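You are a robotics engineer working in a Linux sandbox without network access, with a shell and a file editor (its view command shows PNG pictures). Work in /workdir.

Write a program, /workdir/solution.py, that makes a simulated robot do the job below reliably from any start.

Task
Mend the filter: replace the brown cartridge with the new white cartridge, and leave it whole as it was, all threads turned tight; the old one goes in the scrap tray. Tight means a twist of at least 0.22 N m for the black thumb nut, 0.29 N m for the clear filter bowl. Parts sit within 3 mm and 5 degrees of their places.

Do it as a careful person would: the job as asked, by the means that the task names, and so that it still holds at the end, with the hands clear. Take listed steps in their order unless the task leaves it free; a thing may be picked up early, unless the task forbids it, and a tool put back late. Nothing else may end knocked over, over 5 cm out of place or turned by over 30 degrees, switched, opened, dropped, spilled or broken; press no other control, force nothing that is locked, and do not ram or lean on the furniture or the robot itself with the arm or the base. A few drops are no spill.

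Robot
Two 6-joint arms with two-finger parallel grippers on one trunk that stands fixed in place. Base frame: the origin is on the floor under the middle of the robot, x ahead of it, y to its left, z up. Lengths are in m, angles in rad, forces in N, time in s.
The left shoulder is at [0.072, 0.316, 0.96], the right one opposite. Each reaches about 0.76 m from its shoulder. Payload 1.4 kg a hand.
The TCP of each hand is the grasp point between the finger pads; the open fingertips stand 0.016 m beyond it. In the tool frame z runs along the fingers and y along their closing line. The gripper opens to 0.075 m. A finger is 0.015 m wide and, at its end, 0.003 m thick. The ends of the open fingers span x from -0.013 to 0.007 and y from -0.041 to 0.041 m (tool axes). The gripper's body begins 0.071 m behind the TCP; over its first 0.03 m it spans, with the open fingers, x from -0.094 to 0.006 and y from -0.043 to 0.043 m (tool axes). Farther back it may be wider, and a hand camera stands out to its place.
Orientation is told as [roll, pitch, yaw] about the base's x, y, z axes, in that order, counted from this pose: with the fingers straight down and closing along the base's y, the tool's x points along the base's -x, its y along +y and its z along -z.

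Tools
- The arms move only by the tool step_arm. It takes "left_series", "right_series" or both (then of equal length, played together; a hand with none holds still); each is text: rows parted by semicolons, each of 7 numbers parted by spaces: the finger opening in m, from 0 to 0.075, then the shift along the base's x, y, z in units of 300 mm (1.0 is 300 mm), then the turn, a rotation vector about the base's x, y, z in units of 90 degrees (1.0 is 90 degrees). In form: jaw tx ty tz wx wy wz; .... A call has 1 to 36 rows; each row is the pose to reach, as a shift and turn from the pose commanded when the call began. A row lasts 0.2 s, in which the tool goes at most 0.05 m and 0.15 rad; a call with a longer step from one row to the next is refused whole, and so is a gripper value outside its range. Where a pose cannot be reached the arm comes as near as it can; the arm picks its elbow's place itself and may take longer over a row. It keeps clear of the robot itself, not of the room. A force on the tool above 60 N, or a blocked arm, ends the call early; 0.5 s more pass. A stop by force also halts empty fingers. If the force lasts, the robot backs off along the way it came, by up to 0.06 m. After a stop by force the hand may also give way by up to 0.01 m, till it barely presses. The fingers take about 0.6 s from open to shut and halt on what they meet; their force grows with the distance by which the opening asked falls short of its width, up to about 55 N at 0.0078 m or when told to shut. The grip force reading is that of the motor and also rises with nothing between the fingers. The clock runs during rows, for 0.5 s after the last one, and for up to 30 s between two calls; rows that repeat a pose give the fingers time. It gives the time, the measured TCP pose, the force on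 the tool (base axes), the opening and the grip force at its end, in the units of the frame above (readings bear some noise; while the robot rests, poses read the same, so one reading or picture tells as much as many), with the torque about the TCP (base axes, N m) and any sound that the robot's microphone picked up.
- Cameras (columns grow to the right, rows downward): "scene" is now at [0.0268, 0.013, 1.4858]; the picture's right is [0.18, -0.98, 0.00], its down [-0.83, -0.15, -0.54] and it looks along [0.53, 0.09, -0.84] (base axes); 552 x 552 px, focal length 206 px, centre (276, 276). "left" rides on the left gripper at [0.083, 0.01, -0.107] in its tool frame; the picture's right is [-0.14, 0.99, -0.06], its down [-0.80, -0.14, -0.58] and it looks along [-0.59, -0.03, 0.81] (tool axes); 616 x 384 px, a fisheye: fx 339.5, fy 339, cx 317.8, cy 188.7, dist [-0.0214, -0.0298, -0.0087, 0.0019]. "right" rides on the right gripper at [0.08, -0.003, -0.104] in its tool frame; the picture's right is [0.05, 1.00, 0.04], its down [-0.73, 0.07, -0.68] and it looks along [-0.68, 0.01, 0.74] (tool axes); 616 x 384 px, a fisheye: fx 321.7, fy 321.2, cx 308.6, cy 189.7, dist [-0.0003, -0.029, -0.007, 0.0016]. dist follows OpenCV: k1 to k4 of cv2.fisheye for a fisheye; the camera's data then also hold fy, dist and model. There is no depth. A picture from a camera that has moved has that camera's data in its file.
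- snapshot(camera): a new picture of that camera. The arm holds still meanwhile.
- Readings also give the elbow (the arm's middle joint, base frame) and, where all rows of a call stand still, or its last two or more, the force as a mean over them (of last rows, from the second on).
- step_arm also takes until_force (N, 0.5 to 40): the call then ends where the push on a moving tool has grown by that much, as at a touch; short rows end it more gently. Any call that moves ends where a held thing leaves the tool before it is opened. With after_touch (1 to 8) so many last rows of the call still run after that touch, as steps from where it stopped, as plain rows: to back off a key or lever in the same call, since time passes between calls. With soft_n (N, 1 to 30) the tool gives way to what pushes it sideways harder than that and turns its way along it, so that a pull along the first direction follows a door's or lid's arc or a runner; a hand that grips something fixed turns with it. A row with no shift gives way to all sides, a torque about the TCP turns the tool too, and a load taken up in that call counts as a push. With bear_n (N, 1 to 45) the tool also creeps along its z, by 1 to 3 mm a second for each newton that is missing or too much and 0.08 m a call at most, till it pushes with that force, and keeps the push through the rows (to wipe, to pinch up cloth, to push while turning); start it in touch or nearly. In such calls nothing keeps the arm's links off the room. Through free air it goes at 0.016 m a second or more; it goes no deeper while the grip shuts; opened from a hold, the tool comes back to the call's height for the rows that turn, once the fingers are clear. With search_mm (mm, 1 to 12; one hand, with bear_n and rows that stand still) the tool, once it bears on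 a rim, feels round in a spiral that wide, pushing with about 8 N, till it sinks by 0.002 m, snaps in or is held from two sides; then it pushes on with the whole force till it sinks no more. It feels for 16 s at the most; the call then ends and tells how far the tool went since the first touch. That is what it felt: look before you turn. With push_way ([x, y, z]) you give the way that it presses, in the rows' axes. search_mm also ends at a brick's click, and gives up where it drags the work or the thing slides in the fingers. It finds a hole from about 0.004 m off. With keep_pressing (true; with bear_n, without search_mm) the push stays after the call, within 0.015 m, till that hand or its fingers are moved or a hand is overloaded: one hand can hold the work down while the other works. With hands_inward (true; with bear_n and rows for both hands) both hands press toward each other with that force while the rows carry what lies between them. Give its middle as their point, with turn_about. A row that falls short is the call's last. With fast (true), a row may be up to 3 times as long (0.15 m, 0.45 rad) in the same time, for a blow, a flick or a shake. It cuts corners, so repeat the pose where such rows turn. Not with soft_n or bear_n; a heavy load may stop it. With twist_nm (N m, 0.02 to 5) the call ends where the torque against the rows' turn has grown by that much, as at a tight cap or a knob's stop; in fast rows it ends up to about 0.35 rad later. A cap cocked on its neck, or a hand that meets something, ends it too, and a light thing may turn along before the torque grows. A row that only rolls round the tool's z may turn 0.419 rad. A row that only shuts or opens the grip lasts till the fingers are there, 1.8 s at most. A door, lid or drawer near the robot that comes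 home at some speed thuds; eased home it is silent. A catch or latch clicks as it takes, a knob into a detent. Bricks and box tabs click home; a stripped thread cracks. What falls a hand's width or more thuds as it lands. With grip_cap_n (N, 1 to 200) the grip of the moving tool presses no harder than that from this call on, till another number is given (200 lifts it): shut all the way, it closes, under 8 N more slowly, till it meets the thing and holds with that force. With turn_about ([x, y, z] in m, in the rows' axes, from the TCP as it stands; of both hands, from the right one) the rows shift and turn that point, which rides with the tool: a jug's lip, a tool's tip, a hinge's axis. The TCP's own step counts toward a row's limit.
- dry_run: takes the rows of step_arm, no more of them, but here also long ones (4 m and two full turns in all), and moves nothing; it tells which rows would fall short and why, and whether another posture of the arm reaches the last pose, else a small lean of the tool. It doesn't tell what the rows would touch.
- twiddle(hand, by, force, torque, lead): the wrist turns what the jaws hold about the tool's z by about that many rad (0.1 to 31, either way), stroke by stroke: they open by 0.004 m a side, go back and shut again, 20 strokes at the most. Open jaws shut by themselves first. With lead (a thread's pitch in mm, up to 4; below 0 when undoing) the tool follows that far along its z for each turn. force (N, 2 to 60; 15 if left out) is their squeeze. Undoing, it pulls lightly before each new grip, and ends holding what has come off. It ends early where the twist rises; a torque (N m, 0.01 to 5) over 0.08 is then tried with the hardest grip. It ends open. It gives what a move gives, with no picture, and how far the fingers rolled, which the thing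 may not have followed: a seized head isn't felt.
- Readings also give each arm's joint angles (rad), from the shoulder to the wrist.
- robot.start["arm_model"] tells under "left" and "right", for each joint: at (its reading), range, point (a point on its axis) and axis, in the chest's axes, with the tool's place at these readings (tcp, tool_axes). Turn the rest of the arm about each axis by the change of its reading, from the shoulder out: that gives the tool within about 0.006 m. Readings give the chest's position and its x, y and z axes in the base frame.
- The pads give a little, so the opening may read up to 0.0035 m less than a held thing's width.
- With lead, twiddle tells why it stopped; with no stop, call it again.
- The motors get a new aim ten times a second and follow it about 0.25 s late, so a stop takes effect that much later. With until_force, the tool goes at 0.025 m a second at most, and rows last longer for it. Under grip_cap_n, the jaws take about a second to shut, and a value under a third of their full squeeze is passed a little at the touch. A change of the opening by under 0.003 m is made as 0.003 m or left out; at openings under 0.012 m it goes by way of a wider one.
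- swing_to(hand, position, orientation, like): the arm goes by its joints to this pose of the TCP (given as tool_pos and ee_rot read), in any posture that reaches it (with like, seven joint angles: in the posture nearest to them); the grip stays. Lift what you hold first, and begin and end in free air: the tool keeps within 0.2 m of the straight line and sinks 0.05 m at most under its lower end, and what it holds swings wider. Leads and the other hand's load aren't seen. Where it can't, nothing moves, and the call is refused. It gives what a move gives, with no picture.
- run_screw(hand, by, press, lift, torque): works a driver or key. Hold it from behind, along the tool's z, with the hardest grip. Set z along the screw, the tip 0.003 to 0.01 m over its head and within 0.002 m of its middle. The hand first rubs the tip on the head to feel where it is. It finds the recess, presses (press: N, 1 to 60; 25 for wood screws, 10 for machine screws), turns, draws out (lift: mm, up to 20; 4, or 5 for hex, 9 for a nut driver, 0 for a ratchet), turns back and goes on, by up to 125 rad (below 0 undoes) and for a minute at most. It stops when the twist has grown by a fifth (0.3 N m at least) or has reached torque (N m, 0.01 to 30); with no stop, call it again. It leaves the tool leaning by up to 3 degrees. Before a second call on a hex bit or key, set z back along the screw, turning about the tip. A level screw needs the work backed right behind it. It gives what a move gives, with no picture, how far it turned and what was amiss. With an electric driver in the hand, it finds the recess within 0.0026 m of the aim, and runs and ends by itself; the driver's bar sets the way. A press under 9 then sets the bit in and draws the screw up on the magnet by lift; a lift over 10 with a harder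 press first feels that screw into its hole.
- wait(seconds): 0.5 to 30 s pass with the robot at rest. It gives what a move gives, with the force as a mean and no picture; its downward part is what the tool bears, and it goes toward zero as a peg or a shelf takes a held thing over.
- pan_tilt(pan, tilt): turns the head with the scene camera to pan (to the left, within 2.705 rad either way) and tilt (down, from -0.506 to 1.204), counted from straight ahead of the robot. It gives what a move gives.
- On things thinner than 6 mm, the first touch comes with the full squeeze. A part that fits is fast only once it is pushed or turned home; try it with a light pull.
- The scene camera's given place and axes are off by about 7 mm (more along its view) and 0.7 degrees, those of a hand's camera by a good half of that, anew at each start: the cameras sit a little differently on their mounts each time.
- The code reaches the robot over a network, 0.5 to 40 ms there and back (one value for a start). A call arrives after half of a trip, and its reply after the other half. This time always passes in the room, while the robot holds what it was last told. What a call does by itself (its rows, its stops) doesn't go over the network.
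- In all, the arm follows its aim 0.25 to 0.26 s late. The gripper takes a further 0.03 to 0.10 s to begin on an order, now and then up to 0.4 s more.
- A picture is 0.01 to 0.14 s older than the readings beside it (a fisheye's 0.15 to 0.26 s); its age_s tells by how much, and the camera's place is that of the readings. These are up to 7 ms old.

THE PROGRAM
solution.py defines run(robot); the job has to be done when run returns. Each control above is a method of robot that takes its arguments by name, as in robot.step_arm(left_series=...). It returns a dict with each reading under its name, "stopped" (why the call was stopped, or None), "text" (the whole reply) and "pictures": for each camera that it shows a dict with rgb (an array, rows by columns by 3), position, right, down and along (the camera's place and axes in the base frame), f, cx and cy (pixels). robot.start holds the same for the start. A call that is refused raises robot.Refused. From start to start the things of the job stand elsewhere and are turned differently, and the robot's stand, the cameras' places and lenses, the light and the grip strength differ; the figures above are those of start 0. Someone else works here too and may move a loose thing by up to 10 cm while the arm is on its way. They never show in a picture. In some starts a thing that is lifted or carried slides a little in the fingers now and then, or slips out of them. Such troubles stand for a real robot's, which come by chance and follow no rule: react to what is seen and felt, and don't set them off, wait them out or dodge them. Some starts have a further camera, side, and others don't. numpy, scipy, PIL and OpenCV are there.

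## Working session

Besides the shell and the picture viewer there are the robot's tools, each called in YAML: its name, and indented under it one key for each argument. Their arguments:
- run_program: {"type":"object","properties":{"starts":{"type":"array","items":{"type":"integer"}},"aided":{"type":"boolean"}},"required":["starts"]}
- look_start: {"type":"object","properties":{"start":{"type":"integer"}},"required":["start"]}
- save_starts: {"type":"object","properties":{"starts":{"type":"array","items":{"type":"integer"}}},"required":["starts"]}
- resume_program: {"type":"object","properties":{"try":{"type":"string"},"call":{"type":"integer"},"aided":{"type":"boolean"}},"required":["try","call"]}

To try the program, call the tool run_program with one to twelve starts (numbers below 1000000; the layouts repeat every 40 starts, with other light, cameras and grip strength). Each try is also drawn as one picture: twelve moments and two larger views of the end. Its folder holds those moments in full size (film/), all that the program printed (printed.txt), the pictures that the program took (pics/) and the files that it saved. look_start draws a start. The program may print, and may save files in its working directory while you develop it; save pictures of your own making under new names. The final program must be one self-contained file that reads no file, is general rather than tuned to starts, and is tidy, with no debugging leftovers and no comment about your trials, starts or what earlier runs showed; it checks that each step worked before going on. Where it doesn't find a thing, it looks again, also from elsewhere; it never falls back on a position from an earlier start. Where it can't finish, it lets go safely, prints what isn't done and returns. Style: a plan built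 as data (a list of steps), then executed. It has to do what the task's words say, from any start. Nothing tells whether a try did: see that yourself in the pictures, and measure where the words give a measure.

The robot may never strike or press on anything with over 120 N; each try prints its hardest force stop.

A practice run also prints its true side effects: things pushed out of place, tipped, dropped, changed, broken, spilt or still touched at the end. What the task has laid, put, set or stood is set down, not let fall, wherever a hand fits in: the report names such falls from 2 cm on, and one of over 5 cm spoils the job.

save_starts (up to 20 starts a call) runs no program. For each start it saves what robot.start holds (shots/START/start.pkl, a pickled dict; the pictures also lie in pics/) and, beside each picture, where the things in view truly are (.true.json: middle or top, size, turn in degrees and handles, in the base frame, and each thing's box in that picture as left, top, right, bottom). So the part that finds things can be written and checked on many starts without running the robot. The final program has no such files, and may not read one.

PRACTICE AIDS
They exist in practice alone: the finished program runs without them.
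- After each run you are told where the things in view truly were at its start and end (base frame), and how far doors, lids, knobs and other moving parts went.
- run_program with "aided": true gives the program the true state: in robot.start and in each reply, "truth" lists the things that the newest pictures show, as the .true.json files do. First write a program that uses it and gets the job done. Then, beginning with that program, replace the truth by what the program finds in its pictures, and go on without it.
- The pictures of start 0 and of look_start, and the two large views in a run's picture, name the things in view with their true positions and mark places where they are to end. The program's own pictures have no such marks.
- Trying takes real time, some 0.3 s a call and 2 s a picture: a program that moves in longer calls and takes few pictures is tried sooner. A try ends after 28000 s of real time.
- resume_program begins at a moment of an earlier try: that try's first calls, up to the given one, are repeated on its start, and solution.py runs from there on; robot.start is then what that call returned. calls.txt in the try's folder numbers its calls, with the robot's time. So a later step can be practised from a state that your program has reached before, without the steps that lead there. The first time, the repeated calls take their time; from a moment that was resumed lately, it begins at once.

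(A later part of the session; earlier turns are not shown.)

```bash
cd /workdir && cat src/g_room.py src/h_plan.py
```

```text
# --------------------------------------------------------------------------
# Keeping clear of things
# --------------------------------------------------------------------------

# Spheres (x, y, z, radius) that fill a finger, the rest of a hand, and the parts.
FINGER_SPHERES = np.array([[0.0, 0.002, 0.01, 0.007], [-0.003, 0.004, -0.01, 0.009], [-0.02, 0.004, -0.012, 0.009],
                           *([x, 0.008, -0.032, 0.012] for x in (-0.005, -0.037)),
                           *([x, 0.012, -0.057, 0.015] for x in (-0.008, -0.035, -0.062, -0.09))])
HAND_SPHERES = np.array([*([x, y, -0.08, 0.019] for x in (-0.01, -0.044, -0.078) for y in (-0.027, 0.0, 0.027)),
                         *([-0.044, 0.0, z, 0.033] for z in (-0.115, -0.145, -0.175)),
                         [0.02, 0.0, -0.124, 0.014], [0.055, 0.0, -0.124, 0.014]])
CAMERA_SPHERE = [[0.0, 0.0, -0.013, 0.021]]
CARTRIDGE_SPHERES = [[0, 0, 0.016, 0.022], [0, 0, 0.044, 0.023]]
PART_SPHERES = {
    "head": [*([x, y, 0.016, 0.018] for x in (-0.015, 0.015) for y in (-0.02, 0.02)),
             [0, 0, 0.08, 0.008], [0, 0, 0.106, 0.008]],
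    "ports": [[side * x, 0, 0.0165, radius] for side in (1, -1) for x, radius in ((0.041, 0.018), (0.057, 0.014))],
    "old": CARTRIDGE_SPHERES,
    "new": CARTRIDGE_SPHERES,
    "nut": [[0, 0, 0.009, 0.015]],
    "bowl": [[0, 0, z, 0.032] for z in (0.022, 0.047, 0.073)],
}
ROOMY = 0.025  # a clearance that needs no thought
STRAIGHT_ELBOW = 0.38
PARKED = np.array([0.0, -0.7, 1.7, 0.57, 1.57, 0.0])  # high up, out of the scene camera's view of the table


def placed_spheres(pose, spheres):
    spheres = np.reshape(spheres, (-1, 4))
    return np.c_[apply(pose, spheres[:, :3]), spheres[:, 3]]


def arm_spheres(arm, joints, gap, held=()):
    _, points, axes = arm.chain.links(joints)
    tool = arm.belief.tool(arm.side, None, joints)
    fingers = [(FINGER_SPHERES + [0, gap / 2, 0, 0]) * [1, side, 1, 1] for side in (1, -1)]
    hand = np.vstack([*fingers, HAND_SPHERES, placed_spheres(arm.belief.mounts[arm.side], CAMERA_SPHERE), *held])
    wrist = apply(tool, [-0.044, 0, -0.166])
    elbow = points[2] + 0.05 * np.cross(unit(points[3] - points[2]), axes[2])
    links = [(wrist + 0.055 * axes[4], wrist + 0.085 * axes[4], 2), (points[3], elbow, 6), (points[2], points[1], 6)]
    return np.vstack([placed_spheres(tool, hand)] + [np.linspace([*a, 0.04], [*b, 0.04], n) for a, b, n in links])


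def bulk(arm):
    return arm_spheres(arm, arm.joints, arm.gap)


def gap_between(spheres, others):
    return (norm(spheres[:, None, :3] - others[:, :3]) - spheres[:, 3:] - others[:, 3]).min()


def cover(picture, spheres):
    """Mark in a picture what some spheres hide."""
    spheres = placed_spheres(inverse(picture.pose), spheres)
    around = np.vstack([EYE, -EYE, unit(np.mgrid[-1:2:2, -1:2:2, -1:2:2].reshape(3, -1).T)])
    for *centre, radius in spheres[spheres[:, 2] > 2 * spheres[:, 3]]:
        pixels = picture.pixels(centre + around * (radius + 0.03 * centre[2]))
        cv2.fillConvexPoly(picture.covered, cv2.convexHull(pixels.astype(np.int32)), 1)


class Obstacles:
    """All that one arm, with what it holds, has to keep clear of."""

    def __init__(self, rig, arm, ignore=()):
        belief, other = rig.belief, rig.other(arm)
        self.arm, self.bench, self.table = arm, rig.bench, belief.table
        self.bodies = [] if other in ignore else [bulk(other)]
        self.held = []
        for name, spheres in PART_SPHERES.items():
            if name in belief.borne_by(arm.side):
                self.held.append(placed_spheres(inverse(arm.pose) @ belief.pose(name), spheres))
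            elif name not in ignore:
                self.bodies.append(placed_spheres(belief.pose(name), spheres))

    def clearances(self, joints, gap):
        """The arm's distance from each obstacle."""
        spheres = arm_spheres(self.arm, joints, gap, self.held)
        x, y, z, radius = spheres.T
        height = z - self.table
        blocks = [(-1, height),
                  (look_up(self.bench.from_tray, spheres) - 0.01, height - TRAY_RIM),
                  (look_up(self.bench.from_mat, spheres), height - MAT_TOP),
                  (look_up(self.bench.from_leaflet, spheres) + 0.25 * height - 0.01, height - LEAFLET_HEIGHT),
                  (look_up(self.bench.from_walls, spheres) - 0.07, -1),
                  (np.maximum(x - PLATE[0], np.abs(y) - PLATE[1]), z - PLATE[2] + 0.01)]
        return np.array([(np.maximum(beside, above) - radius).min() for beside, above in blocks]
                        + [gap_between(spheres, body) for body in self.bodies])

    def strain(self, poses, gap):
        """How near some tool poses come to the joints' limits and to obstacles; 1 and more is too near."""
        worst, joints = 0.0, None
        for pose in poses:
            joints = self.arm.solve(pose, joints)
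            if joints is None:
                return np.inf
            spare = np.r_[joints - self.arm.chain.low, self.arm.chain.high - joints, joints[2] - STRAIGHT_ELBOW]
            nearness = np.r_[1.2 - spare / 0.25, 1 - self.clearances(joints, gap)[1:] / ROOMY]
            worst = max(worst, norm(np.maximum(nearness, 0)) + 0.02 * joints[5] ** 2)
        return worst

    def route(self, goal):
        """Joint readings from where the arm is to a goal, lifted over what stands between."""
        arm, stride = self.arm, 0.07 if self.held else 0.12
        needed = np.minimum(ROOMY, np.minimum(*(self.clearances(end, arm.gap) for end in (arm.joints, goal))))
        routes = []
        for lift in (0.0, 0.02, 0.05, 0.09, 0.14, 0.22):
            floor = min(arm.chain.forward(end)[2, 3] for end in (arm.joints, goal)) + lift
            corners = [arm.joints, self.raised(arm.joints, floor), self.raised(goal, floor), goal]
            path = [joints for a, b in zip(corners, corners[1:])
                    for joints in np.linspace(a, b, int(np.ceil(np.abs(b - a).max() / stride)) + 1)[1:]] or [goal]
            lack = max((needed - self.clearances(joints, arm.gap)).max() for joints in path)
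            if lack < 0.003:
                return path
            routes.append((lack, path))
        lack, path = min(routes, key=lambda route: route[0])
        if lack > ROOMY - 0.005:
            raise Trouble(f"the {arm.side} arm finds no free way")
        return path

    def raised(self, joints, height):
        """The posture lifted to a height, with the tool tipped outward as far as it has to be."""
        pose, _, axes = self.arm.chain.links(joints)
        for pitch in np.arange(0, 1.2, 0.15) if height > pose[2, 3] else ():
            higher = self.arm.chain.solve(frame(turn(-pitch * axes[1]) @ pose[:3, :3], [*pose[:2, 3], height]), joints)
            if higher is not None and higher[2] > STRAIGHT_ELBOW:
                return higher
        return joints


def travel(rig, arm, pose):
    """Take a tool to a pose by a way that is clear, and come to rest."""
    goal = arm.solve(pose)
    if goal is None:
        raise Trouble(f"the {arm.side} hand cannot reach {np.round(pose[:3, 3], 3)}")
    arm.learn(rig.follow(arm, Obstacles(rig, arm).route(goal), rest=3))


def is_parked(arm):
    return np.abs(arm.joints - PARKED).max() < 0.1


def park(rig, arm):
    if not is_parked(arm):
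        rig.follow(arm, Obstacles(rig, arm).route(PARKED))


# --------------------------------------------------------------------------
# Choosing grips and places
# --------------------------------------------------------------------------

# height: of the TCP over the part's foot; beyond: how far past the TCP the fingers hold it
Grip = namedtuple("Grip", "height width opening force beyond", defaults=(0.0,))
GRIPS = {
    "head": Grip(0.105, 0.0548, OPEN, 40),  # the whole filter, by its bowl
    "bowl": Grip(0.078, 0.0548, 0.072, 35),
    "nut": Grip(0.019, 0.0266, 0.044, 35, 0.01),
    "old": Grip(0.048, 0.0378, 0.062, 20),
    "new": Grip(0.046, 0.0378, 0.062, 20),
}
# length: from tight to free; squeeze: how far the fingers are told inside the part while it only has to run
Thread = namedtuple("Thread", "pitch length squeeze torque")
THREADS = {"nut": Thread(0.00125, 0.0078, 0.002, 0.52), "bowl": Thread(0.003, 0.009, 0.0009, 0.65)}
GRIP_LINE = np.array([-0.003, 0.0, 0.0])  # the middle of the pads, from the TCP
SEATS = {"bowl": 0.0334, "nut": 0.1027, "old": 0.0446, "new": 0.0446}  # over the head's foot
PORT_OPENING = 0.036
ROD_TIP = 0.1137
NUT_TOP = 0.118
YAWS = np.linspace(-1.8, 1.8, 13)  # of a hand, from its arm's bearing


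def grip_pose(point, yaw, pitch=0.0):
    axes = pointing(yaw, pitch)
    return frame(axes, point - axes @ GRIP_LINE)


def backed(pose, distance):
    return shifted(pose, -distance * pose[:3, 2])


def hand_on(belief, name, pose, yaw, pitch=0.0):
    """The grip on a part that has a pose, with the fingertips clear of the table."""
    grip = GRIPS[name]
    point = apply(pose, UP * (grip.height - grip.beyond) * belief.size)
    point[2] = max(point[2], belief.table + 0.0185 + 0.005 * abs(pitch) - grip.beyond)
    return backed(grip_pose(point, yaw, pitch), grip.beyond)


def resting(belief, name, rotation, spot):
    """The pose of a part that is turned any way and touches the ground under its middle."""
    rise, radius = abs(rotation[2, 2]), max(solid.radius for solid in SHAPES[name])
    height = length(name) / 2 * rise + radius * norm(rotation[:2, 2])
    return frame(rotation, spot + (UP * height - rotation[:, 2] * length(name) / 2) * belief.size)


def nearer_arm(rig, point):
    return min(rig.left, rig.right, key=lambda arm: norm(point[:2] - arm.chain.base[:2]))


def bearing(arm, point):
    return heading(point[:2] - arm.chain.base[:2])


def slant_side(rig, head):
    """The side of the ports on which the right arm stands: 1 for their right, -1 for their left."""
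    return np.sign(wrapped(bearing(rig.right, head[:3, 3]) - heading(head[:3, 0])))


def port_pose(rig, head):
    """The grip on the port along the head's x, leaning away so that the other hand can turn above it."""
    port = head[:3, 0]
    slant = turn(port * np.radians(30) * slant_side(rig, head)) @ UP
    axes = np.array([-port, np.cross(slant, port), -slant]).T @ turn([0, np.radians(20), 0])
    return frame(axes, apply(head, np.array([0.059, 0, 0.0165]) * rig.belief.size) - axes @ [-0.002, 0, 0.009])


def sweep(rig, head):
    """The yaws between which the left hand can turn over the head while the right one holds it."""
    middle = wrapped(heading(head[:3, 0]) + 1.78 * slant_side(rig, head))
    return middle - 0.9, min(middle + 0.9, bearing(rig.left, head[:3, 3]) + 1.8)


def easiest(choices, strain, what, drawback=lambda choice: 0.0):
    """The choice with the least of both drawback and strain; the latter takes long to reckon."""
    least, best = 3.0, None
    for choice in sorted(choices, key=drawback):
        if drawback(choice) < least and (cost := np.hypot(drawback(choice), strain(choice))) < least:
            least, best = cost, choice
    if best is None:
        raise Trouble(f"there is no room for {what}")
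    return best


def short_of(wanted, value):
    return max(0.0, 1 - float(np.min(value)) / wanted)


def free_spots(rig, arm, margin):
    """Places on the bare table that a hand may reach from above."""
    spots = GRID[::3, ::3][rig.bench.bare[::3, ::3] > margin]
    spots = spots[np.abs(norm(spots - arm.chain.base[:2]) - 0.37) < 0.13]
    return np.c_[spots, np.full(len(spots), rig.belief.table)]


def choose_station(rig):
    """Where and how to stand the head so that both hands can work on it."""
    left, right = (Obstacles(rig, arm, [rig.other(arm), *SHAPES]) for arm in (rig.left, rig.right))
    now = rig.belief.point("head")

    def drawback(head):
        spot = head[:3, 3]
        return norm(np.array([2 * short_of(0.11, look_up(rig.bench.from_edges, spot)),
                              short_of(0.1, look_up(rig.bench.bare, spot)),
                              4 * short_of(0.05, look_up(rig.bench.bare, apply(head, [[-0.06, 0, 0], [0.06, 0, 0]]))),
                              3 * short_of(1.8, np.ptp(sweep(rig, head))),
                              max(0, norm(spot[:2] - rig.right.chain.base[:2]) - 0.6) / 0.1,
                              2 * norm(spot - now)]))

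    def strain(head):
        spot, hold, (first, last) = head[:3, 3], port_pose(rig, head), sweep(rig, head)
        turning = [grip_pose(spot + UP * 0.135, yaw) for yaw in np.linspace(first, last - 0.2, 5)]
        return np.hypot(right.strain([hold, backed(hold, 0.06)], 0.036),
                        left.strain(turning + [grip_pose(spot + UP * 0.21, last - 0.2)], OPEN))

    heads = [frame(turn(UP * (bearing(rig.right, spot) + lag)), spot) for spot in free_spots(rig, rig.left, 0.045)
             for lag in (-2.05, -1.8, 1.8, 2.05) if norm(spot[:2] - rig.right.chain.base[:2]) < 0.71]
    return easiest(heads, strain, "working on the filter", drawback)


def choose_parking(rig, arm, name):
    """A place for a loose part: near the head, but out of both hands' way."""
    belief, obstacles = rig.belief, Obstacles(rig, arm, [name])
    head, holder = belief.point("head"), bulk(rig.other(arm))
    others = [belief.middle(other) for other, parent in belief.parents.items() if parent == "table" and other != name]
    obstacles.held = []

    def drawback(spot):
        return norm(np.array([1.5 * short_of(0.15, look_up(rig.bench.from_edges, spot)),
                              short_of(0.07, look_up(rig.bench.bare, spot)),
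                              3 * short_of(0.12, norm((others - spot)[:, :2])),
                              3 * short_of(0.12, norm(holder[:, :2] - spot[:2])),
                              2 * max(0, np.cos(heading(head - spot) - bearing(rig.right, head)) - 0.2),
                              3 * norm(spot - head)]))

    def strain(spot):
        hands = [hand_on(belief, name, frame(EYE, spot), bearing(arm, spot) + yaw) for yaw in (-1.3, 0, 1.3)]
        return min(obstacles.strain([hand, backed(hand, 0.06)], GRIPS[name].opening) for hand in hands)

    return easiest(free_spots(rig, arm, 0.035), strain, f"setting the {TITLES[name]} down", drawback)


def over_head(belief, name, foot):
    return name != "head" and norm((foot - belief.point("head"))[:2]) < 0.02


def lift_needed(belief, name, foot):
    """How far a part with its foot at a point has to rise before it can go sideways."""
    if over_head(belief, name, foot):
        return belief.point("head", NUT_TOP if name == "bowl" else ROD_TIP)[2] + 0.012 - foot[2]
    return 0.018


def choose_grip(rig, arm, name, goal):
    """The yaw and pitch at which to take a part so that it can be brought to a goal as well."""
    belief, grip = rig.belief, GRIPS[name]
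    ends = [belief.pose(name), goal]

    @lru_cache(None)
    def strain_at(end, yaw, pitch):
        foot = ends[end][:3, 3]
        whole = "head" if over_head(belief, name, foot) else name
        hand = hand_on(belief, name, ends[end], bearing(arm, foot) + yaw, pitch)
        poses = [hand, backed(hand, 0.05), shifted(hand, UP * lift_needed(belief, name, foot))]
        return Obstacles(rig, arm, [name, whole, *belief.borne_by(whole)]).strain(poses, grip.opening)

    def strain(choice):
        yaw, pitch = choice
        start, end = (heading(pose[:3, 0]) - bearing(arm, pose[:3, 3]) for pose in ends)
        later = [yaw + wrapped(end - start)] if name == "head" else YAWS
        return np.hypot(strain_at(0, yaw, pitch), min(2.0, *(strain_at(1, each, pitch) for each in later)))

    choices = [(yaw, pitch) for yaw in YAWS for pitch in np.arange(0, 1.0, 0.15)]
    yaw, pitch = easiest(choices, strain, f"taking the {TITLES[name]}",
                         lambda choice: 1.5 * choice[1] + (name in THREADS and choice[1] > 0))
    return bearing(arm, belief.point(name)) + yaw, pitch


def carrying(arm, name, pose, yaw=None):
    """The tool pose that brings a held part to a pose, or to the same turned so that the hand has a yaw."""
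    tool = pose @ inverse(arm.belief.pose(name)) @ arm.pose
    return tool if yaw is None else spun(tool, pose[:3, 3], yaw - yaw_of(tool))


def choose_yaw(rig, arm, name, goal):
    """The hand's yaw for bringing a held part to a goal; only for the head is it not free."""
    belief, foot = rig.belief, goal[:3, 3]
    if name == "head":
        return None
    obstacles = Obstacles(rig, arm, ["head", *belief.borne_by("head")] if over_head(belief, name, foot) else [])

    def strain(yaw):
        hand = carrying(arm, name, goal, yaw)
        return obstacles.strain([shifted(hand, UP * (lift_needed(belief, name, foot) + 0.01)), backed(hand, 0.05)],
                                GRIPS[name].opening)

    def drawback(yaw):
        """A part that is left lying is best taken up again when its top points at the arm."""
        axis = turn(UP * (yaw - yaw_of(carrying(arm, name, goal)))) @ goal[:3, 2]
        return 0.1 * abs(yaw - yaw_of(arm.pose)) + 0.5 * (norm(axis[:2]) + axis @ level(bearing(arm, foot)))

    return easiest(bearing(arm, foot) + YAWS, strain, f"placing the {TITLES[name]}", drawback)
```

```bash
cd /workdir && cat src/i_look.py src/j_carry.py
```

```text
# --------------------------------------------------------------------------
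# Looking
# --------------------------------------------------------------------------

SURE, FOUND, PLAUSIBLE = 0.55, 0.45, 0.35  # the share of a part's edges that a picture has to bear out

# Spreads of a part's pose: shift, lean and yaw.
ROUGHLY = np.array([0.02, 0.02, 0.0, 0.0, 0.0, 0.15])
NUDGED = np.array([0.003, 0.003, 0.0, 0.0, 0.0, 0.03])
RAISED = np.array([0.0, 0.0, 0.002, 0.0, 0.0, 0.0])
LEANING = np.array([0.0, 0.0, 0.004, 0.15, 0.15, 0.0])
GRIPPED = np.array([0.001, 0.002, 0.001, 0.01, 0.01, 0.03])
SLID = np.array([0.003, 0.001, 0.005, 0.01, 0.06, 0.06])

# Views of a part: the hand's yaw from its arm's bearing, its pitch and its distance.
SEARCH_VIEWS = [(0.0, 0.3, 0.19), (0.8, 0.3, 0.24), (-0.8, 0.3, 0.24)]
STUDY_VIEWS = [(0.8, 0.2, 0.15), (-0.8, 0.2, 0.15), (0.0, 0.7, 0.13)]
CLOSE_VIEW, TRAY_VIEW, ROD_VIEW = (0.4, 0.55, 0.11), (0.0, 0.4, 0.21), (-0.3, 0.7, 0.17)
OVERVIEWS = [(0.0, 1.05), (0.25, 0.95), (-0.25, 0.95), (0.0, 1.2)]  # the scene camera's pan and tilt


def take_picture(rig, arm):
    belief = rig.belief
    picture = Picture(rig.robot.snapshot(camera=arm.side)["pictures"][arm.side])
    arm.pictures += 1
    if arm.pictures <= 2:
        belief.adopt(fit_outline(belief, picture, arm.side, []))
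    picture.pose = belief.camera(arm.side)
    cover(picture, bulk(rig.other(arm)))
    return picture


def take_overview(rig):
    pan, tilt = OVERVIEWS[rig.overviews % len(OVERVIEWS)]
    rig.overviews += 1
    rig.call("pan_tilt", pan=pan, tilt=tilt)
    rig.call("wait", seconds=0.5)
    picture = Picture(rig.robot.snapshot(camera="scene")["pictures"]["scene"])
    cover(picture, np.vstack([bulk(rig.left), bulk(rig.right)]))
    return picture


def recognise(belief, picture, side, name):
    """Fit a part with all that it bears; where it is not as expected, allow that it has strayed."""
    names = [name, *belief.borne_by(name)]
    fit = fit_outline(belief, picture, side, names)
    if fit.score < SURE:
        doubting = deepcopy(belief)
        doubting.loosen(name, {"table": 4 * NUDGED, "head": RAISED, side: SLID}.get(belief.parents[name], 0.0))
        for each in belief.chains:
            doubting.loosen((each, "play"), ARM_ERRORS["play"][1])
        strayed = fit_outline(doubting, picture, side, names)
        fit = strayed if strayed.score > fit.score + 0.08 else fit
    if fit.score > PLAUSIBLE:
        belief.adopt(fit)
    return fit.score > PLAUSIBLE


def missing(rig, arm, *names):
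    """Take a picture and tell which of these parts it does not show about where they should be."""
    picture = take_picture(rig, arm)
    return [name for name in names if not recognise(rig.belief, picture, arm.side, name)]


def check(rig, arm, *names):
    absent = missing(rig, arm, *names)
    if absent:
        rig.lost.update(absent)
        raise Trouble(f"the {TITLES[absent[0]]} is not where it should be")


def check_from_both_sides(rig, arm, *names):
    """The other hand's view adds depth, but may well be barred."""
    check(rig, arm, *names)
    missing(rig, rig.other(arm), *names)


def face(rig, arm, point, view):
    """Bring a hand's camera to a view of a point, or as near to that view as there is room for."""
    obstacles, (yaw, pitch, distance) = Obstacles(rig, arm), view

    def pose(change):
        axes = pointing(bearing(arm, point) + yaw + change[0], pitch + change[1])
        return frame(axes, point - axes @ [-0.02, 0, distance + 0.06 * change[2]])

    changes = [(more_yaw, more_pitch, farther) for more_yaw in YAWS for more_pitch in np.arange(-0.6, 0.7, 0.15)
               for farther in (0, 1, 2)]
    travel(rig, arm, pose(easiest(changes, lambda change: 2 * obstacles.strain([pose(change)], arm.gap), "looking", norm)))


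def locate_tray(rig, arm):
    for _ in range(3):
        expected = rig.bench.tray
        face(rig, arm, np.r_[expected, rig.belief.table], TRAY_VIEW)
        rig.bench.lay_tray(take_picture(rig, arm), rig.belief.table)
        if norm(rig.bench.tray - expected) < 0.04:
            return
    raise Trouble("the views of the scrap tray do not agree")


def likely_places(rig, picture, name):
    """Where a picture has a part's colours, away from the parts that are accounted for."""
    belief, picture = rig.belief, deepcopy(picture)
    for other in set(SHAPES) - {name, *belief.borne_by(name)}:
        cover(picture, placed_spheres(belief.pose(other), PART_SPHERES[other]))
    likely = (distance_to(rig.bench.top) < 0.03) & (rig.bench.from_leaflet > 0)
    finder, height = {"head": (filter_places, 0.0), "nut": (nut_places, 0.01),
                      "bowl": (cap_places, 0.025)}.get(name, (cap_places, 0.045))
    return finder(picture, belief.table + height, likely)


def guesses(rig, picture, name):
    """The parents, poses and spreads that a lost part may have."""
    belief, last = rig.belief, rig.belief.middle(name)[:2]
    places = [last] + [place for place in likely_places(rig, picture, name) if norm(place - last) > 0.03]
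    if name == "head":
        for place in places + [last + 0.07 * level(angle)[:2] for angle in np.arange(6) * np.pi / 3]:
            yield "table", [*place, 0, 0, 0, belief.get(name)[5]], ROUGHLY
        yield "table", [*last, 0.005, 0, 0, belief.get(name)[5]], ROUGHLY + LEANING
        return
    if norm(last - belief.point("head")[:2]) < 0.05:
        height = SEATS[name] + (THREADS[name].length if name in THREADS else 0.0)
        yield "head", [0, 0, height, 0, 0, 0], NUDGED / 3 + RAISED
    leans = [np.zeros(2)] + [np.pi / 2 * level(angle)[:2] for angle in np.arange(0, 6.2, np.pi / 6)] + [[np.pi, 0]]
    for lean in leans if name in THREADS else leans[:7]:  # a cartridge's two ends are alike
        for place in places:
            pose = resting(belief, name, turn([*lean, 0]), np.r_[place, rig.bench.floor(place)])
            yield "table", [*pose[:3, 3], *lean, 0], ROUGHLY + (LEANING if abs(pose[2, 2]) < 0.5 else RAISED)


def with_ports(belief, picture, side):
    """The best fit of the whole filter over all the ways that its ports may point."""
    def turned(angle):
        trial = deepcopy(belief)
        trial.reset("head", belief.get("head")[5] + angle, 0.1, [5])
        return trial

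    def score(trial):
        return Outline(trial, picture, side, ["ports"], trial.mean).refine(trial, trial.mean, (3, 2, 1.5, 1)).score

    best = max(map(turned, np.radians(np.arange(-90, 90, 10))), key=score)
    return fit_outline(best, picture, side, ["head", *belief.borne_by("head")])


def search(rig, arm, name):
    """Take a picture, believe the guess about a part that it bears out best, and tell whether one will do."""
    belief, picture, side = rig.belief, take_picture(rig, arm), arm.side
    picture.covered |= hand_mask(picture, inverse(belief.mount(side)), arm.gap, 6)
    names = [name, *(each for each in belief.borne_by(name) if each != "ports")]
    best, best_parent = Fit(FOUND - 0.02, None, None, 0), None
    for parent, six, spread in guesses(rig, picture, name):
        trial = deepcopy(belief)
        trial.put(name, parent, six, spread)
        fit = fit_outline(trial, picture, side, names, tries=2)
        if fit.score > best.score + 0.02:
            best, best_parent = fit, parent
        if name == "head" and best.score > SURE:
            break
    if best_parent:
        belief.adopt(best)
        belief.parents[name] = best_parent
        if name == "head":
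            belief.adopt(with_ports(belief, picture, side))
    return best_parent is not None


def haunts(rig, arm, name):
    """Points and views for seeking a part: where it was, then wherever the scene camera hints at it."""
    last = rig.belief.middle(name)
    for view in SEARCH_VIEWS:
        yield last, view
    park(rig, arm)
    for place in likely_places(rig, take_overview(rig), name):
        yield np.r_[place, last[2]], SEARCH_VIEWS[0]


def find(rig, arm, name):
    """Seek a part till two views agree on where it is."""
    for point, view in haunts(rig, arm, name):
        face(rig, arm, point, view)
        if search(rig, arm, name):
            found = rig.belief.middle(name)
            if name != "head":
                face(rig, arm, found, CLOSE_VIEW)
            if name == "head" or search(rig, arm, name) and norm(rig.belief.middle(name) - found) < 0.03:
                rig.lost.discard(name)
                return
    raise Trouble(f"the {TITLES[name]} is not to be found")


def study(rig, arm):
    """See the filter from several sides, which shows how the arm's readings are off."""
    find(rig, arm, "head")
    for view in STUDY_VIEWS:
        face(rig, arm, rig.belief.middle("head"), view)
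        check(rig, arm, "head")


# --------------------------------------------------------------------------
# Picking up and setting down
# --------------------------------------------------------------------------

FILTER_WEIGHT = 7.0
STEEPEST = (-0.58, 0.8)  # how far a hand near the table can pitch either way


def holds(arm, name):
    return abs(arm.gap - GRIPS[name].width * arm.belief.size) < 0.004 and arm.jaw < arm.gap - 0.0005


def holds_port(rig):
    return rig.right.jaw == 0 and not rig.right.part and 0.02 < rig.right.gap / rig.belief.size < 0.028


def close_on(rig, arm, name):
    belief = rig.belief
    if name == "head" and not belief.get("home").any():
        belief.mark_home()
    rig.set_jaw(arm, 0.0, GRIPS[name].force)
    if not holds(arm, name):
        rig.lost.add(name)
        raise Trouble(f"the {TITLES[name]} is not between the fingers")
    belief.hang(name, arm.side)
    belief.loosen(name, GRIPPED)
    arm.burden = PULL * FILTER_WEIGHT * (name == "head")


def check_grip(rig, arm, name, *others):
    """See how a part sits in the fingers by now."""
    if not holds(arm, name):
        raise Trouble(f"the {TITLES[name]} has slipped out")
    rig.belief.loosen(name, SLID / 10)
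    check(rig, arm, name, *others)


def straddle(rig, arm, name, yaw, pitch=0.0):
    """Bring the open fingers around a part."""
    belief = rig.belief
    whole = "head" if belief.parents[name] == "head" else name

    def seen_grip():
        check(rig, arm, whole)
        hand = hand_on(belief, name, belief.pose(name), yaw, pitch)
        if norm(offset(planned, hand)[:3]) > 0.015:
            rig.lost.add(whole)
            raise Trouble(f"the {TITLES[whole]} has moved")
        return hand

    planned = hand_on(belief, name, belief.pose(name), yaw, pitch)
    arm.jaw = GRIPS[name].opening
    travel(rig, arm, backed(planned, 0.05))
    hand = seen_grip()
    if norm(offset(planned, hand)[:3]) > 0.004:
        rig.reach(arm, backed(hand, 0.045))
        hand = seen_grip()
    rig.reach(arm, hand, 0.002, 0.015)
    hand = seen_grip()
    if norm(offset(arm.pose, hand)[:3]) > 0.002:
        rig.reach(arm, hand, 0.0015)


def lift(rig, arm, name):
    height = lift_needed(rig.belief, name, rig.belief.point(name))
    if height > 0:
        rig.reach(arm, shifted(arm.pose, UP * height), 0.0025, 0.012)


def take(rig, arm, name, goal):
    """Have a part in the hand and free of what it sat on, in a grip that will do at the goal."""
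    if arm.part != name:
        straddle(rig, arm, name, *choose_grip(rig, arm, name, goal))
        close_on(rig, arm, name)
    lift(rig, arm, name)
    check_grip(rig, arm, name)


def bring_over(rig, arm, name, goal, height):
    """Carry a part to a height over its goal, and tell the hand's yaw."""
    yaw = choose_yaw(rig, arm, name, goal)
    travel(rig, arm, carrying(arm, name, shifted(goal, UP * height), yaw))
    return yaw


def lower(rig, arm, name, goal, yaw):
    """Lower a part towards its goal till something bears it, and tell how far over the goal that is."""
    while arm.burden.any():
        arm.burden = np.maximum(arm.burden - 3 * PULL, 0)
        rig.glide(arm, carrying(arm, name, goal, yaw), 0.004)
    for depth in (0.005, 0.01, 0.015, 0.02, 0.025):
        rig.glide(arm, carrying(arm, name, shifted(goal, -UP * depth), yaw), 0.006, rest=2)
        height = rig.belief.point(name)[2] - goal[2, 3]
        if height + depth > 0.003:
            return height
    raise Trouble(f"nothing bears the {TITLES[name]}")


def release(rig, arm, opening):
    """Open the fingers and draw them back, as far as the arm reaches."""
    arm.burden = NO_LOAD
    rig.relax(arm)
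    poses = [backed(arm.pose, distance) for distance in (0.05, 0.035, 0.02)]
    rig.set_jaw(arm, opening)
    rig.glide(arm, next((pose for pose in poses if arm.solve(pose, arm.joints) is not None), arm.pose), 0.015, rest=3)


def set_down(rig, arm, name, goal, yaw):
    """Stand a part that hovers over its goal on it."""
    belief = rig.belief
    check_grip(rig, arm, name)
    rig.reach(arm, carrying(arm, name, shifted(goal, UP * 0.008), yaw), stride=0.015)
    if lower(rig, arm, name, goal, yaw) > 0.011:
        raise Trouble(f"something lies where the {TITLES[name]} is to stand")
    belief.hang(name, "table")
    belief.reset(name, [goal[2, 3] - belief.table, 0, 0], [0.002 * (name != "head"), 0, 0], [2, 3, 4])
    belief.loosen(name, NUDGED)
    release(rig, arm, GRIPS[name].opening)
    check(rig, arm, name)


def shift_part(rig, arm, name, goal):
    take(rig, arm, name, goal)
    goal = shifted(goal, UP * (rig.belief.table - goal[2, 3]))
    set_down(rig, arm, name, goal, bring_over(rig, arm, name, goal, 0.018))


def lose(rig, name):
    """Note that a part has left the hand, and is to be sought under it."""
    belief = rig.belief
    belief.put(name, "table", [*belief.middle(name)[:2], 0, 0, 0, heading(belief.pose(name)[:3, 0])], ROUGHLY)
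    rig.lost.add(name)


def lay_down(rig, arm, tip=0.0):
    """Lay what a hand holds on the bare table by feel, pitched by an angle about the fingers' closing line."""
    belief, name = rig.belief, arm.part
    rotation = turn(-tip * arm.pose[:3, 1]) @ belief.pose(name)[:3, :3]
    spot = rig.station[:3, 3] if name == "head" else choose_parking(rig, arm, name)
    goal = resting(belief, name, rotation, spot)
    lift(rig, arm, name)
    lower(rig, arm, name, goal, bring_over(rig, arm, name, goal, 0.025))
    lose(rig, name)
    release(rig, arm, GRIPS[name].opening)


def turn_up(rig, arm, name):
    """Give a fallen part a quarter turn towards upright, or else bring it to where that can be done."""
    belief, obstacles = rig.belief, Obstacles(rig, arm, [name])
    pose = belief.pose(name)
    if abs(pose[2, 2]) < 0.7:
        ways = [(heading(pose[:3, 2]), *STEEPEST), (heading(-pose[:3, 2]), *STEEPEST[::-1])]
    else:
        ways = [(bearing(arm, pose[:3, 3]) + yaw, *pitches) for yaw in YAWS for pitches in (STEEPEST, STEEPEST[::-1])]
    ways += [(yaw, pitch, pitch) for yaw, _, _ in ways for pitch in (0.0, 0.4)]

    def strain(way):
        hand = hand_on(belief, name, pose, *way[:2])
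        return obstacles.strain([hand, backed(hand, 0.05)], GRIPS[name].opening)

    yaw, first, last = easiest(ways, strain, f"standing the {TITLES[name]} up", lambda way: 1.2 * (way[1] == way[2]))
    straddle(rig, arm, name, yaw, first)
    close_on(rig, arm, name)
    lay_down(rig, arm, last - first)


def recover(rig, arm, name):
    """Find a part if it is lost, and stand it up if it has fallen over."""
    belief = rig.belief
    for _ in range(6):
        if arm.part == name and (name in rig.lost or belief.pose(name)[2, 2] < 0.9):
            lay_down(rig, arm)
        if name in rig.lost:
            find(rig, arm, name)
        if belief.pose(name)[2, 2] > 0.8:
            return
        turn_up(rig, arm, name)
    raise Trouble(f"the {TITLES[name]} does not stay upright")


def on_head(belief, height):
    return frame(EYE, belief.point("head", height))


def centre_over_head(rig, arm, name, height, yaw, within):
    """Hold a part at a height on the head's axis, as both hands' cameras see it."""
    belief = rig.belief
    for _ in range(5):
        rig.reach(arm, carrying(arm, name, on_head(belief, height), yaw), within, 0.012)
        check_from_both_sides(rig, arm, name, "head")
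        if norm((belief.point(name) - belief.point("head"))[:2]) < 1.3 * within:
            return
    raise Trouble(f"the {TITLES[name]} does not come over the middle of the head")
```

```bash
cd /workdir && cat src/k_screw.py src/l_steps.py src/m_run.py src/z_run.py; cat devlib.py build.py
```

```text
# --------------------------------------------------------------------------
# Turning threads: the left hand turns, the right one holds the head
# --------------------------------------------------------------------------

SEATED = 0.2  # a twist in N m that a running thread does not give
NEARLY_HOME = 0.004  # a part that stops higher over its seat has not run down its thread


def arc(point, first, last, rise=0.0, step=0.3):
    """Poses of the hand that turn it about the upright line through a point."""
    shares = np.linspace(0, 1, int(abs(last - first) / step) + 2)[1:]
    return [grip_pose(point + UP * rise * share, first + (last - first) * share) for share in shares]


def twist(rig):
    """The clockwise torque of the left hand, by its wrist's give and by the motors, whichever is less."""
    arm = rig.left
    clockwise = -arm.chain.links(arm.joints)[2][5, 2]
    torques = np.array([clockwise * STIFFNESS[5] * (arm.aim - arm.joints)[5], rig.reply["left_torque"][2]])
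    friction = np.array([STIFFNESS[5] * arm.trail[5], 0.08])
    return min(torques - np.clip(torques, -friction, friction), key=abs)


def stroke(rig, name, first, last, jaw, rise, pull, step=0.3):
    """Open, swing to one yaw, close and turn to another; tell how far the hand has risen in the turn."""
    arm, point = rig.left, rig.belief.point(name, GRIPS[name].height)
    back = arm.path(arc(point, yaw_of(arm.pose), first))
    swing = [arm.aim] + arm.aims(back)
    for joints in back:
        arm.pass_through(joints)
    turning = arm.aims(arm.path(arc(point, first, last, rise, step)), PULL * pull)
    aims = swing + swing[-1:] * 3 + turning + turning[-1:] * 2
    jaws = [GRIPS[name].opening] * (len(swing) + 1) + [jaw] * (len(turning) + 4)
    rig.play({arm: aims}, {arm: jaws}, fast=True, grip_cap_n=200)
    if not holds_port(rig):
        raise Trouble("the head has slipped from the right hand")
    if arm.gap < GRIPS[name].width * rig.belief.size - 0.004:
        lose(rig, name)
        raise Trouble(f"the {TITLES[name]} is not between the fingers")
    return arm.pose[2, 3] - point[2]


def thread_height(belief, name):
    """How far a part is over its seat."""
    return belief.get(name)[2] - SEATS[name]


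def note_turn(belief, name, angle):
    travel_along = THREADS[name].pitch * angle / (2 * np.pi)
    height = np.clip(thread_height(belief, name) + travel_along, -0.001, THREADS[name].length + 0.002)
    belief.mean[belief.slots[name][2]] = SEATS[name] + height
    belief.loosen(name, [0, 0, travel_along, 0, 0, 0])
    belief.loosen("head", NUDGED / 3)


def height_over_head(belief, name):
    return (belief.point(name) - belief.point("head"))[2] / belief.size


def comes_off(rig, name):
    """Try whether the gripped part follows the hand up."""
    belief, arm, start = rig.belief, rig.left, rig.left.pose
    rig.glide(arm, shifted(start, UP * 0.008), 0.004, rest=3)
    if arm.pose[2, 3] > start[2, 3] + 0.004:
        on_thread = belief.get(name)
        belief.put(name, "left", [-GRIP_LINE[0], 0, -GRIPS[name].height * belief.size, 0, 0, 0], GRIPPED + RAISED)
        top = SEATS[name] + THREADS[name].length
        if not missing(rig, arm, name) and height_over_head(belief, name) > top + 0.003:
            return True
        belief.put(name, "head", on_thread, RAISED)
    rig.glide(arm, hand_on(belief, name, belief.pose(name), yaw_of(start)), 0.004)
    return False


def unscrew(rig, name):
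    """Turn a part back, pulling lightly, till it is free in the hand."""
    belief, arm, thread = rig.belief, rig.left, THREADS[name]
    first, last = sweep(rig, belief.pose("head"))
    straddle(rig, arm, name, first)
    jaw = GRIPS[name].width * belief.size - 0.005
    for count in range(int(3.5 * np.pi * thread.length / thread.pitch / (last - first))):
        if count == 0 or twist(rig) < -SEATED:
            rise = stroke(rig, name, first, last, 0.0, 0.003, 3.0, 0.08)
        else:
            rise = stroke(rig, name, first, last, jaw, 0.003, 3.0)
        note_turn(belief, name, last - first)
        if rise > 0.0045 and comes_off(rig, name):
            return
        if count % 4 == 0:
            belief.loosen("head", NUDGED)
            check(rig, arm, "head")
    raise Trouble(f"the {TITLES[name]} does not come off")


def start_thread(rig, name):
    """Set a part squarely on its thread and give it a first turn."""
    belief, arm, thread = rig.belief, rig.left, THREADS[name]
    last, first = sweep(rig, belief.pose("head"))
    top = SEATS[name] + thread.length
    take(rig, arm, name, on_head(belief, top))
    if norm(belief.get(name)[3:5]) > 0.12 or abs(belief.get(name)[0] + GRIP_LINE[0]) > 0.008:
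        shift_part(rig, arm, name, frame(EYE, choose_parking(rig, arm, name)))  # for a straighter grip
        take(rig, arm, name, on_head(belief, top))
    clear = lift_needed(belief, name, belief.point("head")) / belief.size
    travel(rig, arm, carrying(arm, name, on_head(belief, clear), first - 0.2))
    check_grip(rig, arm, name, "head")
    if name == "bowl":
        centre_over_head(rig, arm, name, clear - 0.005, first - 0.2, 0.002)
    centre_over_head(rig, arm, name, top + 0.008, first, 0.0009)
    rig.glide(arm, carrying(arm, name, on_head(belief, top - 0.001), first), 0.003, -3 * PULL, rest=2)
    start, axis = arm.pose, belief.point("head")
    turning = [spun(start, axis, angle) for angle in np.linspace(0, last - first, 15)[1:]]
    rig.follow(arm, arm.path(turning), -4 * PULL, rest=3)
    belief.loosen("head", NUDGED / 3)
    belief.loosen(name, GRIPPED)
    check_from_both_sides(rig, arm, name, "head")
    if height_over_head(belief, name) > top + 0.0012:
        raise Trouble(f"the {TITLES[name]} has not sunk onto its thread")
    belief.put(name, "head", [0, 0, height_over_head(belief, name), 0, 0, 0], RAISED / 2)


def run_down(rig, name):
    """Turn a part down to its seat, in a grip so light that it slips there."""
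    belief, arm, thread = rig.belief, rig.left, THREADS[name]
    last, first = sweep(rig, belief.pose("head"))
    jaw = arm.gap - thread.squeeze
    for count in range(int(3 * np.pi * thread.length / thread.pitch / (first - last))):
        stroke(rig, name, first, last, jaw, thread.pitch * (last - first) / (2 * np.pi), -1.5 * (count < 3))
        note_turn(belief, name, last - first)
        if twist(rig) > SEATED:
            break
        if count % 4 == 3:
            check(rig, arm, "head")
    rig.relax(arm)
    rig.set_jaw(arm, GRIPS[name].opening)
    check_seat(rig, name)


def check_seat(rig, name):
    rig.belief.loosen("head", NUDGED)
    check_from_both_sides(rig, rig.left, "head", name)
    if thread_height(rig.belief, name) > NEARLY_HOME:
        raise Trouble(f"the {TITLES[name]} has not run down its thread")


def tighten(rig, name):
    """Turn a part on in the hardest grip, little by little, till its twist is well over what is asked."""
    belief, arm, thread = rig.belief, rig.left, THREADS[name]
    last, first = sweep(rig, belief.pose("head"))
    for _ in range(8):
        yaw = first - 0.03
        stroke(rig, name, first, yaw, 0.0, 0.0, 0.0)
        point, firm = belief.point(name, GRIPS[name].height), 0
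        while yaw > last and firm < 2:
            step = np.clip((thread.torque - twist(rig)) / 4, 0.025, 0.12)
            rig.follow(arm, arm.path([grip_pose(point, yaw - step)]), rest=2)
            yaw, firm = yaw - step, firm + 1 if twist(rig) > thread.torque else 0
        rig.relax(arm)
        note_turn(belief, name, yaw - first)
        belief.loosen("head", NUDGED)
        if firm == 2:
            return
        check(rig, arm, "head")
    raise Trouble(f"the {TITLES[name]} does not get tight")


# --------------------------------------------------------------------------
# The steps of the job
# --------------------------------------------------------------------------

def survey(rig):
    belief = rig.belief
    rig.play({arm: list(np.linspace(arm.joints, PARKED, 15)[1:]) for arm in (rig.left, rig.right)})
    picture = take_overview(rig)
    rig.bench = Bench(picture, belief.table)
    caps = cap_places(picture, belief.table + 0.067, rig.bench.from_mat < 0.1)
    if not caps:
        raise Trouble("the white cartridge is not to be seen")
    belief.put("new", "table", [*caps[0], MAT_TOP, 0, 0, 0], ROUGHLY)
    belief.put("head", "table", [*rig.bench.filter_places[0], 0, 0, 0, 0], ROUGHLY)
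    belief.put("old", "head", [0, 0, SEATS["old"], 0, 0, 0], NUDGED / 6)
    for name in THREADS:
        belief.put(name, "head", [0, 0, SEATS[name] + 0.0005, 0, 0, 0], RAISED / 2)


def lay_out_work(rig):
    belief = rig.belief
    study(rig, rig.left)
    locate_tray(rig, rig.left)
    rig.station = choose_station(rig)
    wanted = heading(rig.station[:3, 0])  # either port will do, so the head's x is taken along the nearer one
    belief.mean[belief.slots["head"][5]] = wanted + wrapped(belief.get("head")[5] - wanted, np.pi)


def stands_at(belief, goal, shift, angle):
    way = offset(belief.pose("head"), goal)
    return belief.parents["head"] == "table" and norm(way[:2]) < shift and norm(way[3:]) < angle


def move_filter(rig, goal):
    recover(rig, rig.left, "head")
    if not stands_at(rig.belief, goal, 0.005, 0.05):
        shift_part(rig, rig.left, "head", goal)
    if not stands_at(rig.belief, goal, 0.012, 0.1):
        raise Trouble("the filter has come down beside its place")


def bring_filter(rig):
    move_filter(rig, rig.station)
    study(rig, rig.left)


def return_filter(rig):
    move_filter(rig, rig.belief.home if rig.belief.get("home").any() else rig.station)


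def hold_head(rig):
    belief, arm = rig.belief, rig.right

    def hand(distance):
        return backed(port_pose(rig, belief.pose("head")), distance)

    if holds_port(rig):
        way = offset(arm.pose, hand(0.0))
        if norm(way[:3]) < 0.007 and norm(way[3:]) < 0.17:
            return
        let_go_of_head(rig)
    if not rig.left.part:
        park(rig, rig.left)
    if arm.pictures < 4 or "head" in rig.lost:
        study(rig, arm)
    travel(rig, arm, hand(0.08))
    check(rig, arm, "head")
    if norm(offset(arm.pose, hand(0.08))[:3]) > 0.025:
        raise Trouble("the filter has moved")
    arm.jaw = PORT_OPENING
    rig.reach(arm, hand(0.03), 0.003, 0.015)
    check(rig, arm, "head")
    rig.reach(arm, hand(0.025), 0.0015)
    rig.glide(arm, hand(0.0), 0.006, rest=3)
    rig.set_jaw(arm, 0.0)
    if arm.gap > 0.028 * belief.size:  # a fingertip has caught the port's hexagon
        rig.set_jaw(arm, PORT_OPENING)
        belief.loosen("head", NUDGED)
        check(rig, arm, "head")
        rig.glide(arm, shifted(hand(0.0), 0.003 * belief.pose("head")[:3, 0]), rest=3)
        rig.set_jaw(arm, 0.0)
    rig.relax(arm)
    belief.loosen("head", NUDGED)
    if not holds_port(rig):
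        raise Trouble("the port is not between the fingers")
    check(rig, arm, "head")


def let_go_of_head(rig):
    release(rig, rig.right, PORT_OPENING)
    rig.belief.loosen("head", NUDGED)
    check(rig, rig.right, "head")
    rig.glide(rig.right, backed(rig.right.pose, 0.03))


def clear_hands(rig):
    if holds_port(rig):
        let_go_of_head(rig)
    for arm in (rig.left, rig.right):
        if arm.part:
            lay_down(rig, arm)
        park(rig, arm)


def take_off(rig, name):
    belief, arm = rig.belief, rig.left
    recover(rig, arm, "head")
    recover(rig, arm, name)
    if belief.parents[name] == "head":
        hold_head(rig)
        unscrew(rig, name)
    spot = choose_parking(rig, arm, name)
    if arm.part or norm(belief.point(name) - spot) > 0.025:
        shift_part(rig, arm, name, frame(EYE, spot))


def in_tray(rig):
    return rig.belief.parents["old"] == "table" and look_up(rig.bench.from_tray, rig.belief.middle("old")) < -0.015


def scrap_cartridge(rig):
    belief, arm = rig.belief, rig.left
    recover(rig, arm, "head")
    locate_tray(rig, arm)
    if "old" in rig.lost and not arm.part:
        find(rig, arm, "old")
    if not in_tray(rig):
        recover(rig, arm, "old")
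        goal = frame(EYE, [*rig.bench.tray, belief.table + TRAY_FLOOR])
        take(rig, arm, "old", goal)
        set_down(rig, arm, "old", goal, bring_over(rig, arm, "old", goal, TRAY_RIM + 0.01))
        locate_tray(rig, arm)
    if not in_tray(rig):
        raise Trouble("the brown cartridge is not in the scrap tray")


def feel_down_rod(rig, arm, height, yaw):
    """Let the white cartridge down to a height, trying a little to each side where it sticks."""
    belief = rig.belief
    for count in range(9):
        aside = 0.001 * np.sqrt(3 * count) * level(2.4 * count)
        if count:
            over = on_head(belief, height_over_head(belief, "new") + 0.006)
            rig.glide(arm, carrying(arm, "new", shifted(over, aside), yaw), 0.005)
        rig.glide(arm, carrying(arm, "new", shifted(on_head(belief, height), aside), yaw), 0.005, rest=2)
        if height_over_head(belief, "new") < height + 0.004:
            return
    raise Trouble("the white cartridge sticks on the rod")


def fit_cartridge(rig):
    belief = rig.belief
    arm = next((each for each in (rig.left, rig.right) if each.part), nearer_arm(rig, belief.point("new")))
    park(rig, rig.other(arm))
    recover(rig, arm, "head")
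    recover(rig, arm, "new")
    if belief.parents["new"] != "head":
        goal = on_head(belief, SEATS["new"])
        take(rig, arm, "new", goal)
        yaw = bring_over(rig, arm, "new", goal, lift_needed(belief, "new", goal[:3, 3]) + 0.005)
        face(rig, rig.other(arm), belief.point("head", 0.1), ROD_VIEW)
        check_grip(rig, arm, "new")
        check(rig, rig.other(arm), "head")
        centre_over_head(rig, arm, "new", ROD_TIP + 0.008, yaw, 0.0018)
        for height in (ROD_TIP - 0.009, ROD_TIP - 0.022, SEATS["new"] + 0.006):
            feel_down_rod(rig, arm, height, yaw)
        lower(rig, arm, "new", on_head(belief, SEATS["new"]), yaw)
        belief.put("new", "head", [0, 0, SEATS["new"], 0, 0, 0], NUDGED / 3)
        belief.loosen("head", NUDGED / 3)
        release(rig, arm, GRIPS["new"].opening)
    check_from_both_sides(rig, arm, "head", "new")


def screw_on(rig, name):
    belief, arm = rig.belief, rig.left
    recover(rig, arm, "head")
    recover(rig, arm, name)
    hold_head(rig)
    if belief.parents[name] == "head" and thread_height(belief, name) > NEARLY_HOME:
        unscrew(rig, name)
    if belief.parents[name] == "head":
        straddle(rig, arm, name, sweep(rig, belief.pose("head"))[1])
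        rig.set_jaw(arm, 0.0, GRIPS[name].force)
    else:
        start_thread(rig, name)
    run_down(rig, name)
    tighten(rig, name)
    release(rig, arm, GRIPS[name].opening)
    check_seat(rig, name)


Step = namedtuple("Step", "title action arguments", defaults=((),))

HANDS_AWAY = Step("take the hands away", clear_hands)
PLAN = [
    Step("look over the table", survey),
    Step("study the filter and choose a place to work", lay_out_work),
    Step("stand the filter where both hands reach it", bring_filter),
    Step("hold the filter's head", hold_head),
    Step("unscrew the bowl and set it aside", take_off, ("bowl",)),
    Step("unscrew the thumb nut and set it aside", take_off, ("nut",)),
    Step("let go of the head", clear_hands),
    Step("put the brown cartridge in the scrap tray", scrap_cartridge),
    Step("put the white cartridge on the rod", fit_cartridge),
    Step("hold the head again", hold_head),
    Step("screw the thumb nut on tight", screw_on, ("nut",)),
    Step("screw the bowl on tight", screw_on, ("bowl",)),
    Step("let go of the mended filter", clear_hands),
    Step("stand the filter back in its place", return_filter),
    HANDS_AWAY,
]


# --------------------------------------------------------------------------
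# Carrying out the plan
# --------------------------------------------------------------------------

TRIES = 6


def take_stock(rig):
    """After a trouble: see what the hands still hold, and get them clear of the work."""
    rig.call("wait", seconds=1.0)
    for arm in (rig.left, rig.right):
        name = arm.part
        if name and holds(arm, name):
            lift(rig, arm, name)
            rig.belief.loosen(name, 2 * SLID)
            rig.lost = rig.lost - {name} | set(missing(rig, arm, name))
        elif name:
            lose(rig, name)
            release(rig, arm, GRIPS[name].opening)
        elif not is_parked(arm) and not (arm is rig.right and holds_port(rig)):
            release(rig, arm, max(arm.gap + 0.012, PORT_OPENING))


def attempt(rig, step):
    """Every step picks up from wherever a trouble has left it."""
    for count in range(TRIES):
        try:
            if count:
                take_stock(rig)
            step.action(rig, *step.arguments)
            return True
        except (Trouble, ValueError, IndexError, cv2.error) as trouble:
            print(f"Trying to {step.title}: {trouble}")
    return False


def give_up(rig, undone):
    attempt(rig, HANDS_AWAY)
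    print("Not done:", "; ".join(step.title for step in undone if step is not HANDS_AWAY) or HANDS_AWAY.title)


def run(robot):
    rig = Rig(robot)
    for index, step in enumerate(PLAN):
        if not attempt(rig, step):
            give_up(rig, PLAN[index:])
            return
    print("The filter is mended.")
import sys,pickle,time,traceback
np.set_printoptions(precision=4,suppress=True,linewidth=170)
class Log:
    def __init__(s,r): s.r=r; s.start=r.start; s.Refused=r.Refused; s.f=open('log.pkl','wb'); s.n=0; s.truth={}; s.put('start',{},r.start)
    def put(s,n,kw,r):
        d=dict(r); d['pictures']={k:{a:b for a,b in v.items() if a!='rgb'} for k,v in r.get('pictures',{}).items()}
        pickle.dump((n,kw,d),s.f); s.f.flush()
        if 't' in r: s.t=r['t']
        for t in r.get('truth') or []:
            if 'centre' in t: s.truth[t['name']]=t
    def note(s,**kw): pickle.dump(('note',kw,{}),s.f); s.f.flush()
    def __getattr__(s,n):
        def f(**kw):
            s.n+=1
            r=getattr(s.r,n)(**kw); s.put(n,kw,r); return r
        return f
TN={'head':'brass filter head','nut':'black thumb nut','bowl':'clear filter bowl','old':'brown cartridge','new':'white cartridge'}
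def tr(robot,tag=''):
    print(tag,'#%d t=%.0f'%(robot.n,robot.t),' | '.join(f"{k} {robot.truth[n]['centre']} y{robot.truth[n]['yaw']:.0f} t{robot.truth[n]['tilt']}" for k,n in TN.items() if n in robot.truth))
def run(robot):
    sys.stdout=open('out.txt','w',buffering=1)
    t=time.time()
    try: main(Log(robot))
    except Exception: traceback.print_exc(file=sys.stdout)
    print('real time',time.time()-t,'cpu',time.process_time())
import sys,glob
def build(extra=(),out='solution.py',pat='src/[a-y]_*.py'):
    s=''.join(open(f).read() for f in sorted(glob.glob(pat)))
    for f in extra: s+='\n'+open(f).read()
    open(out,'w').write(s.rstrip()+'\n')
if __name__=='__main__': build(sys.argv[1:])
```

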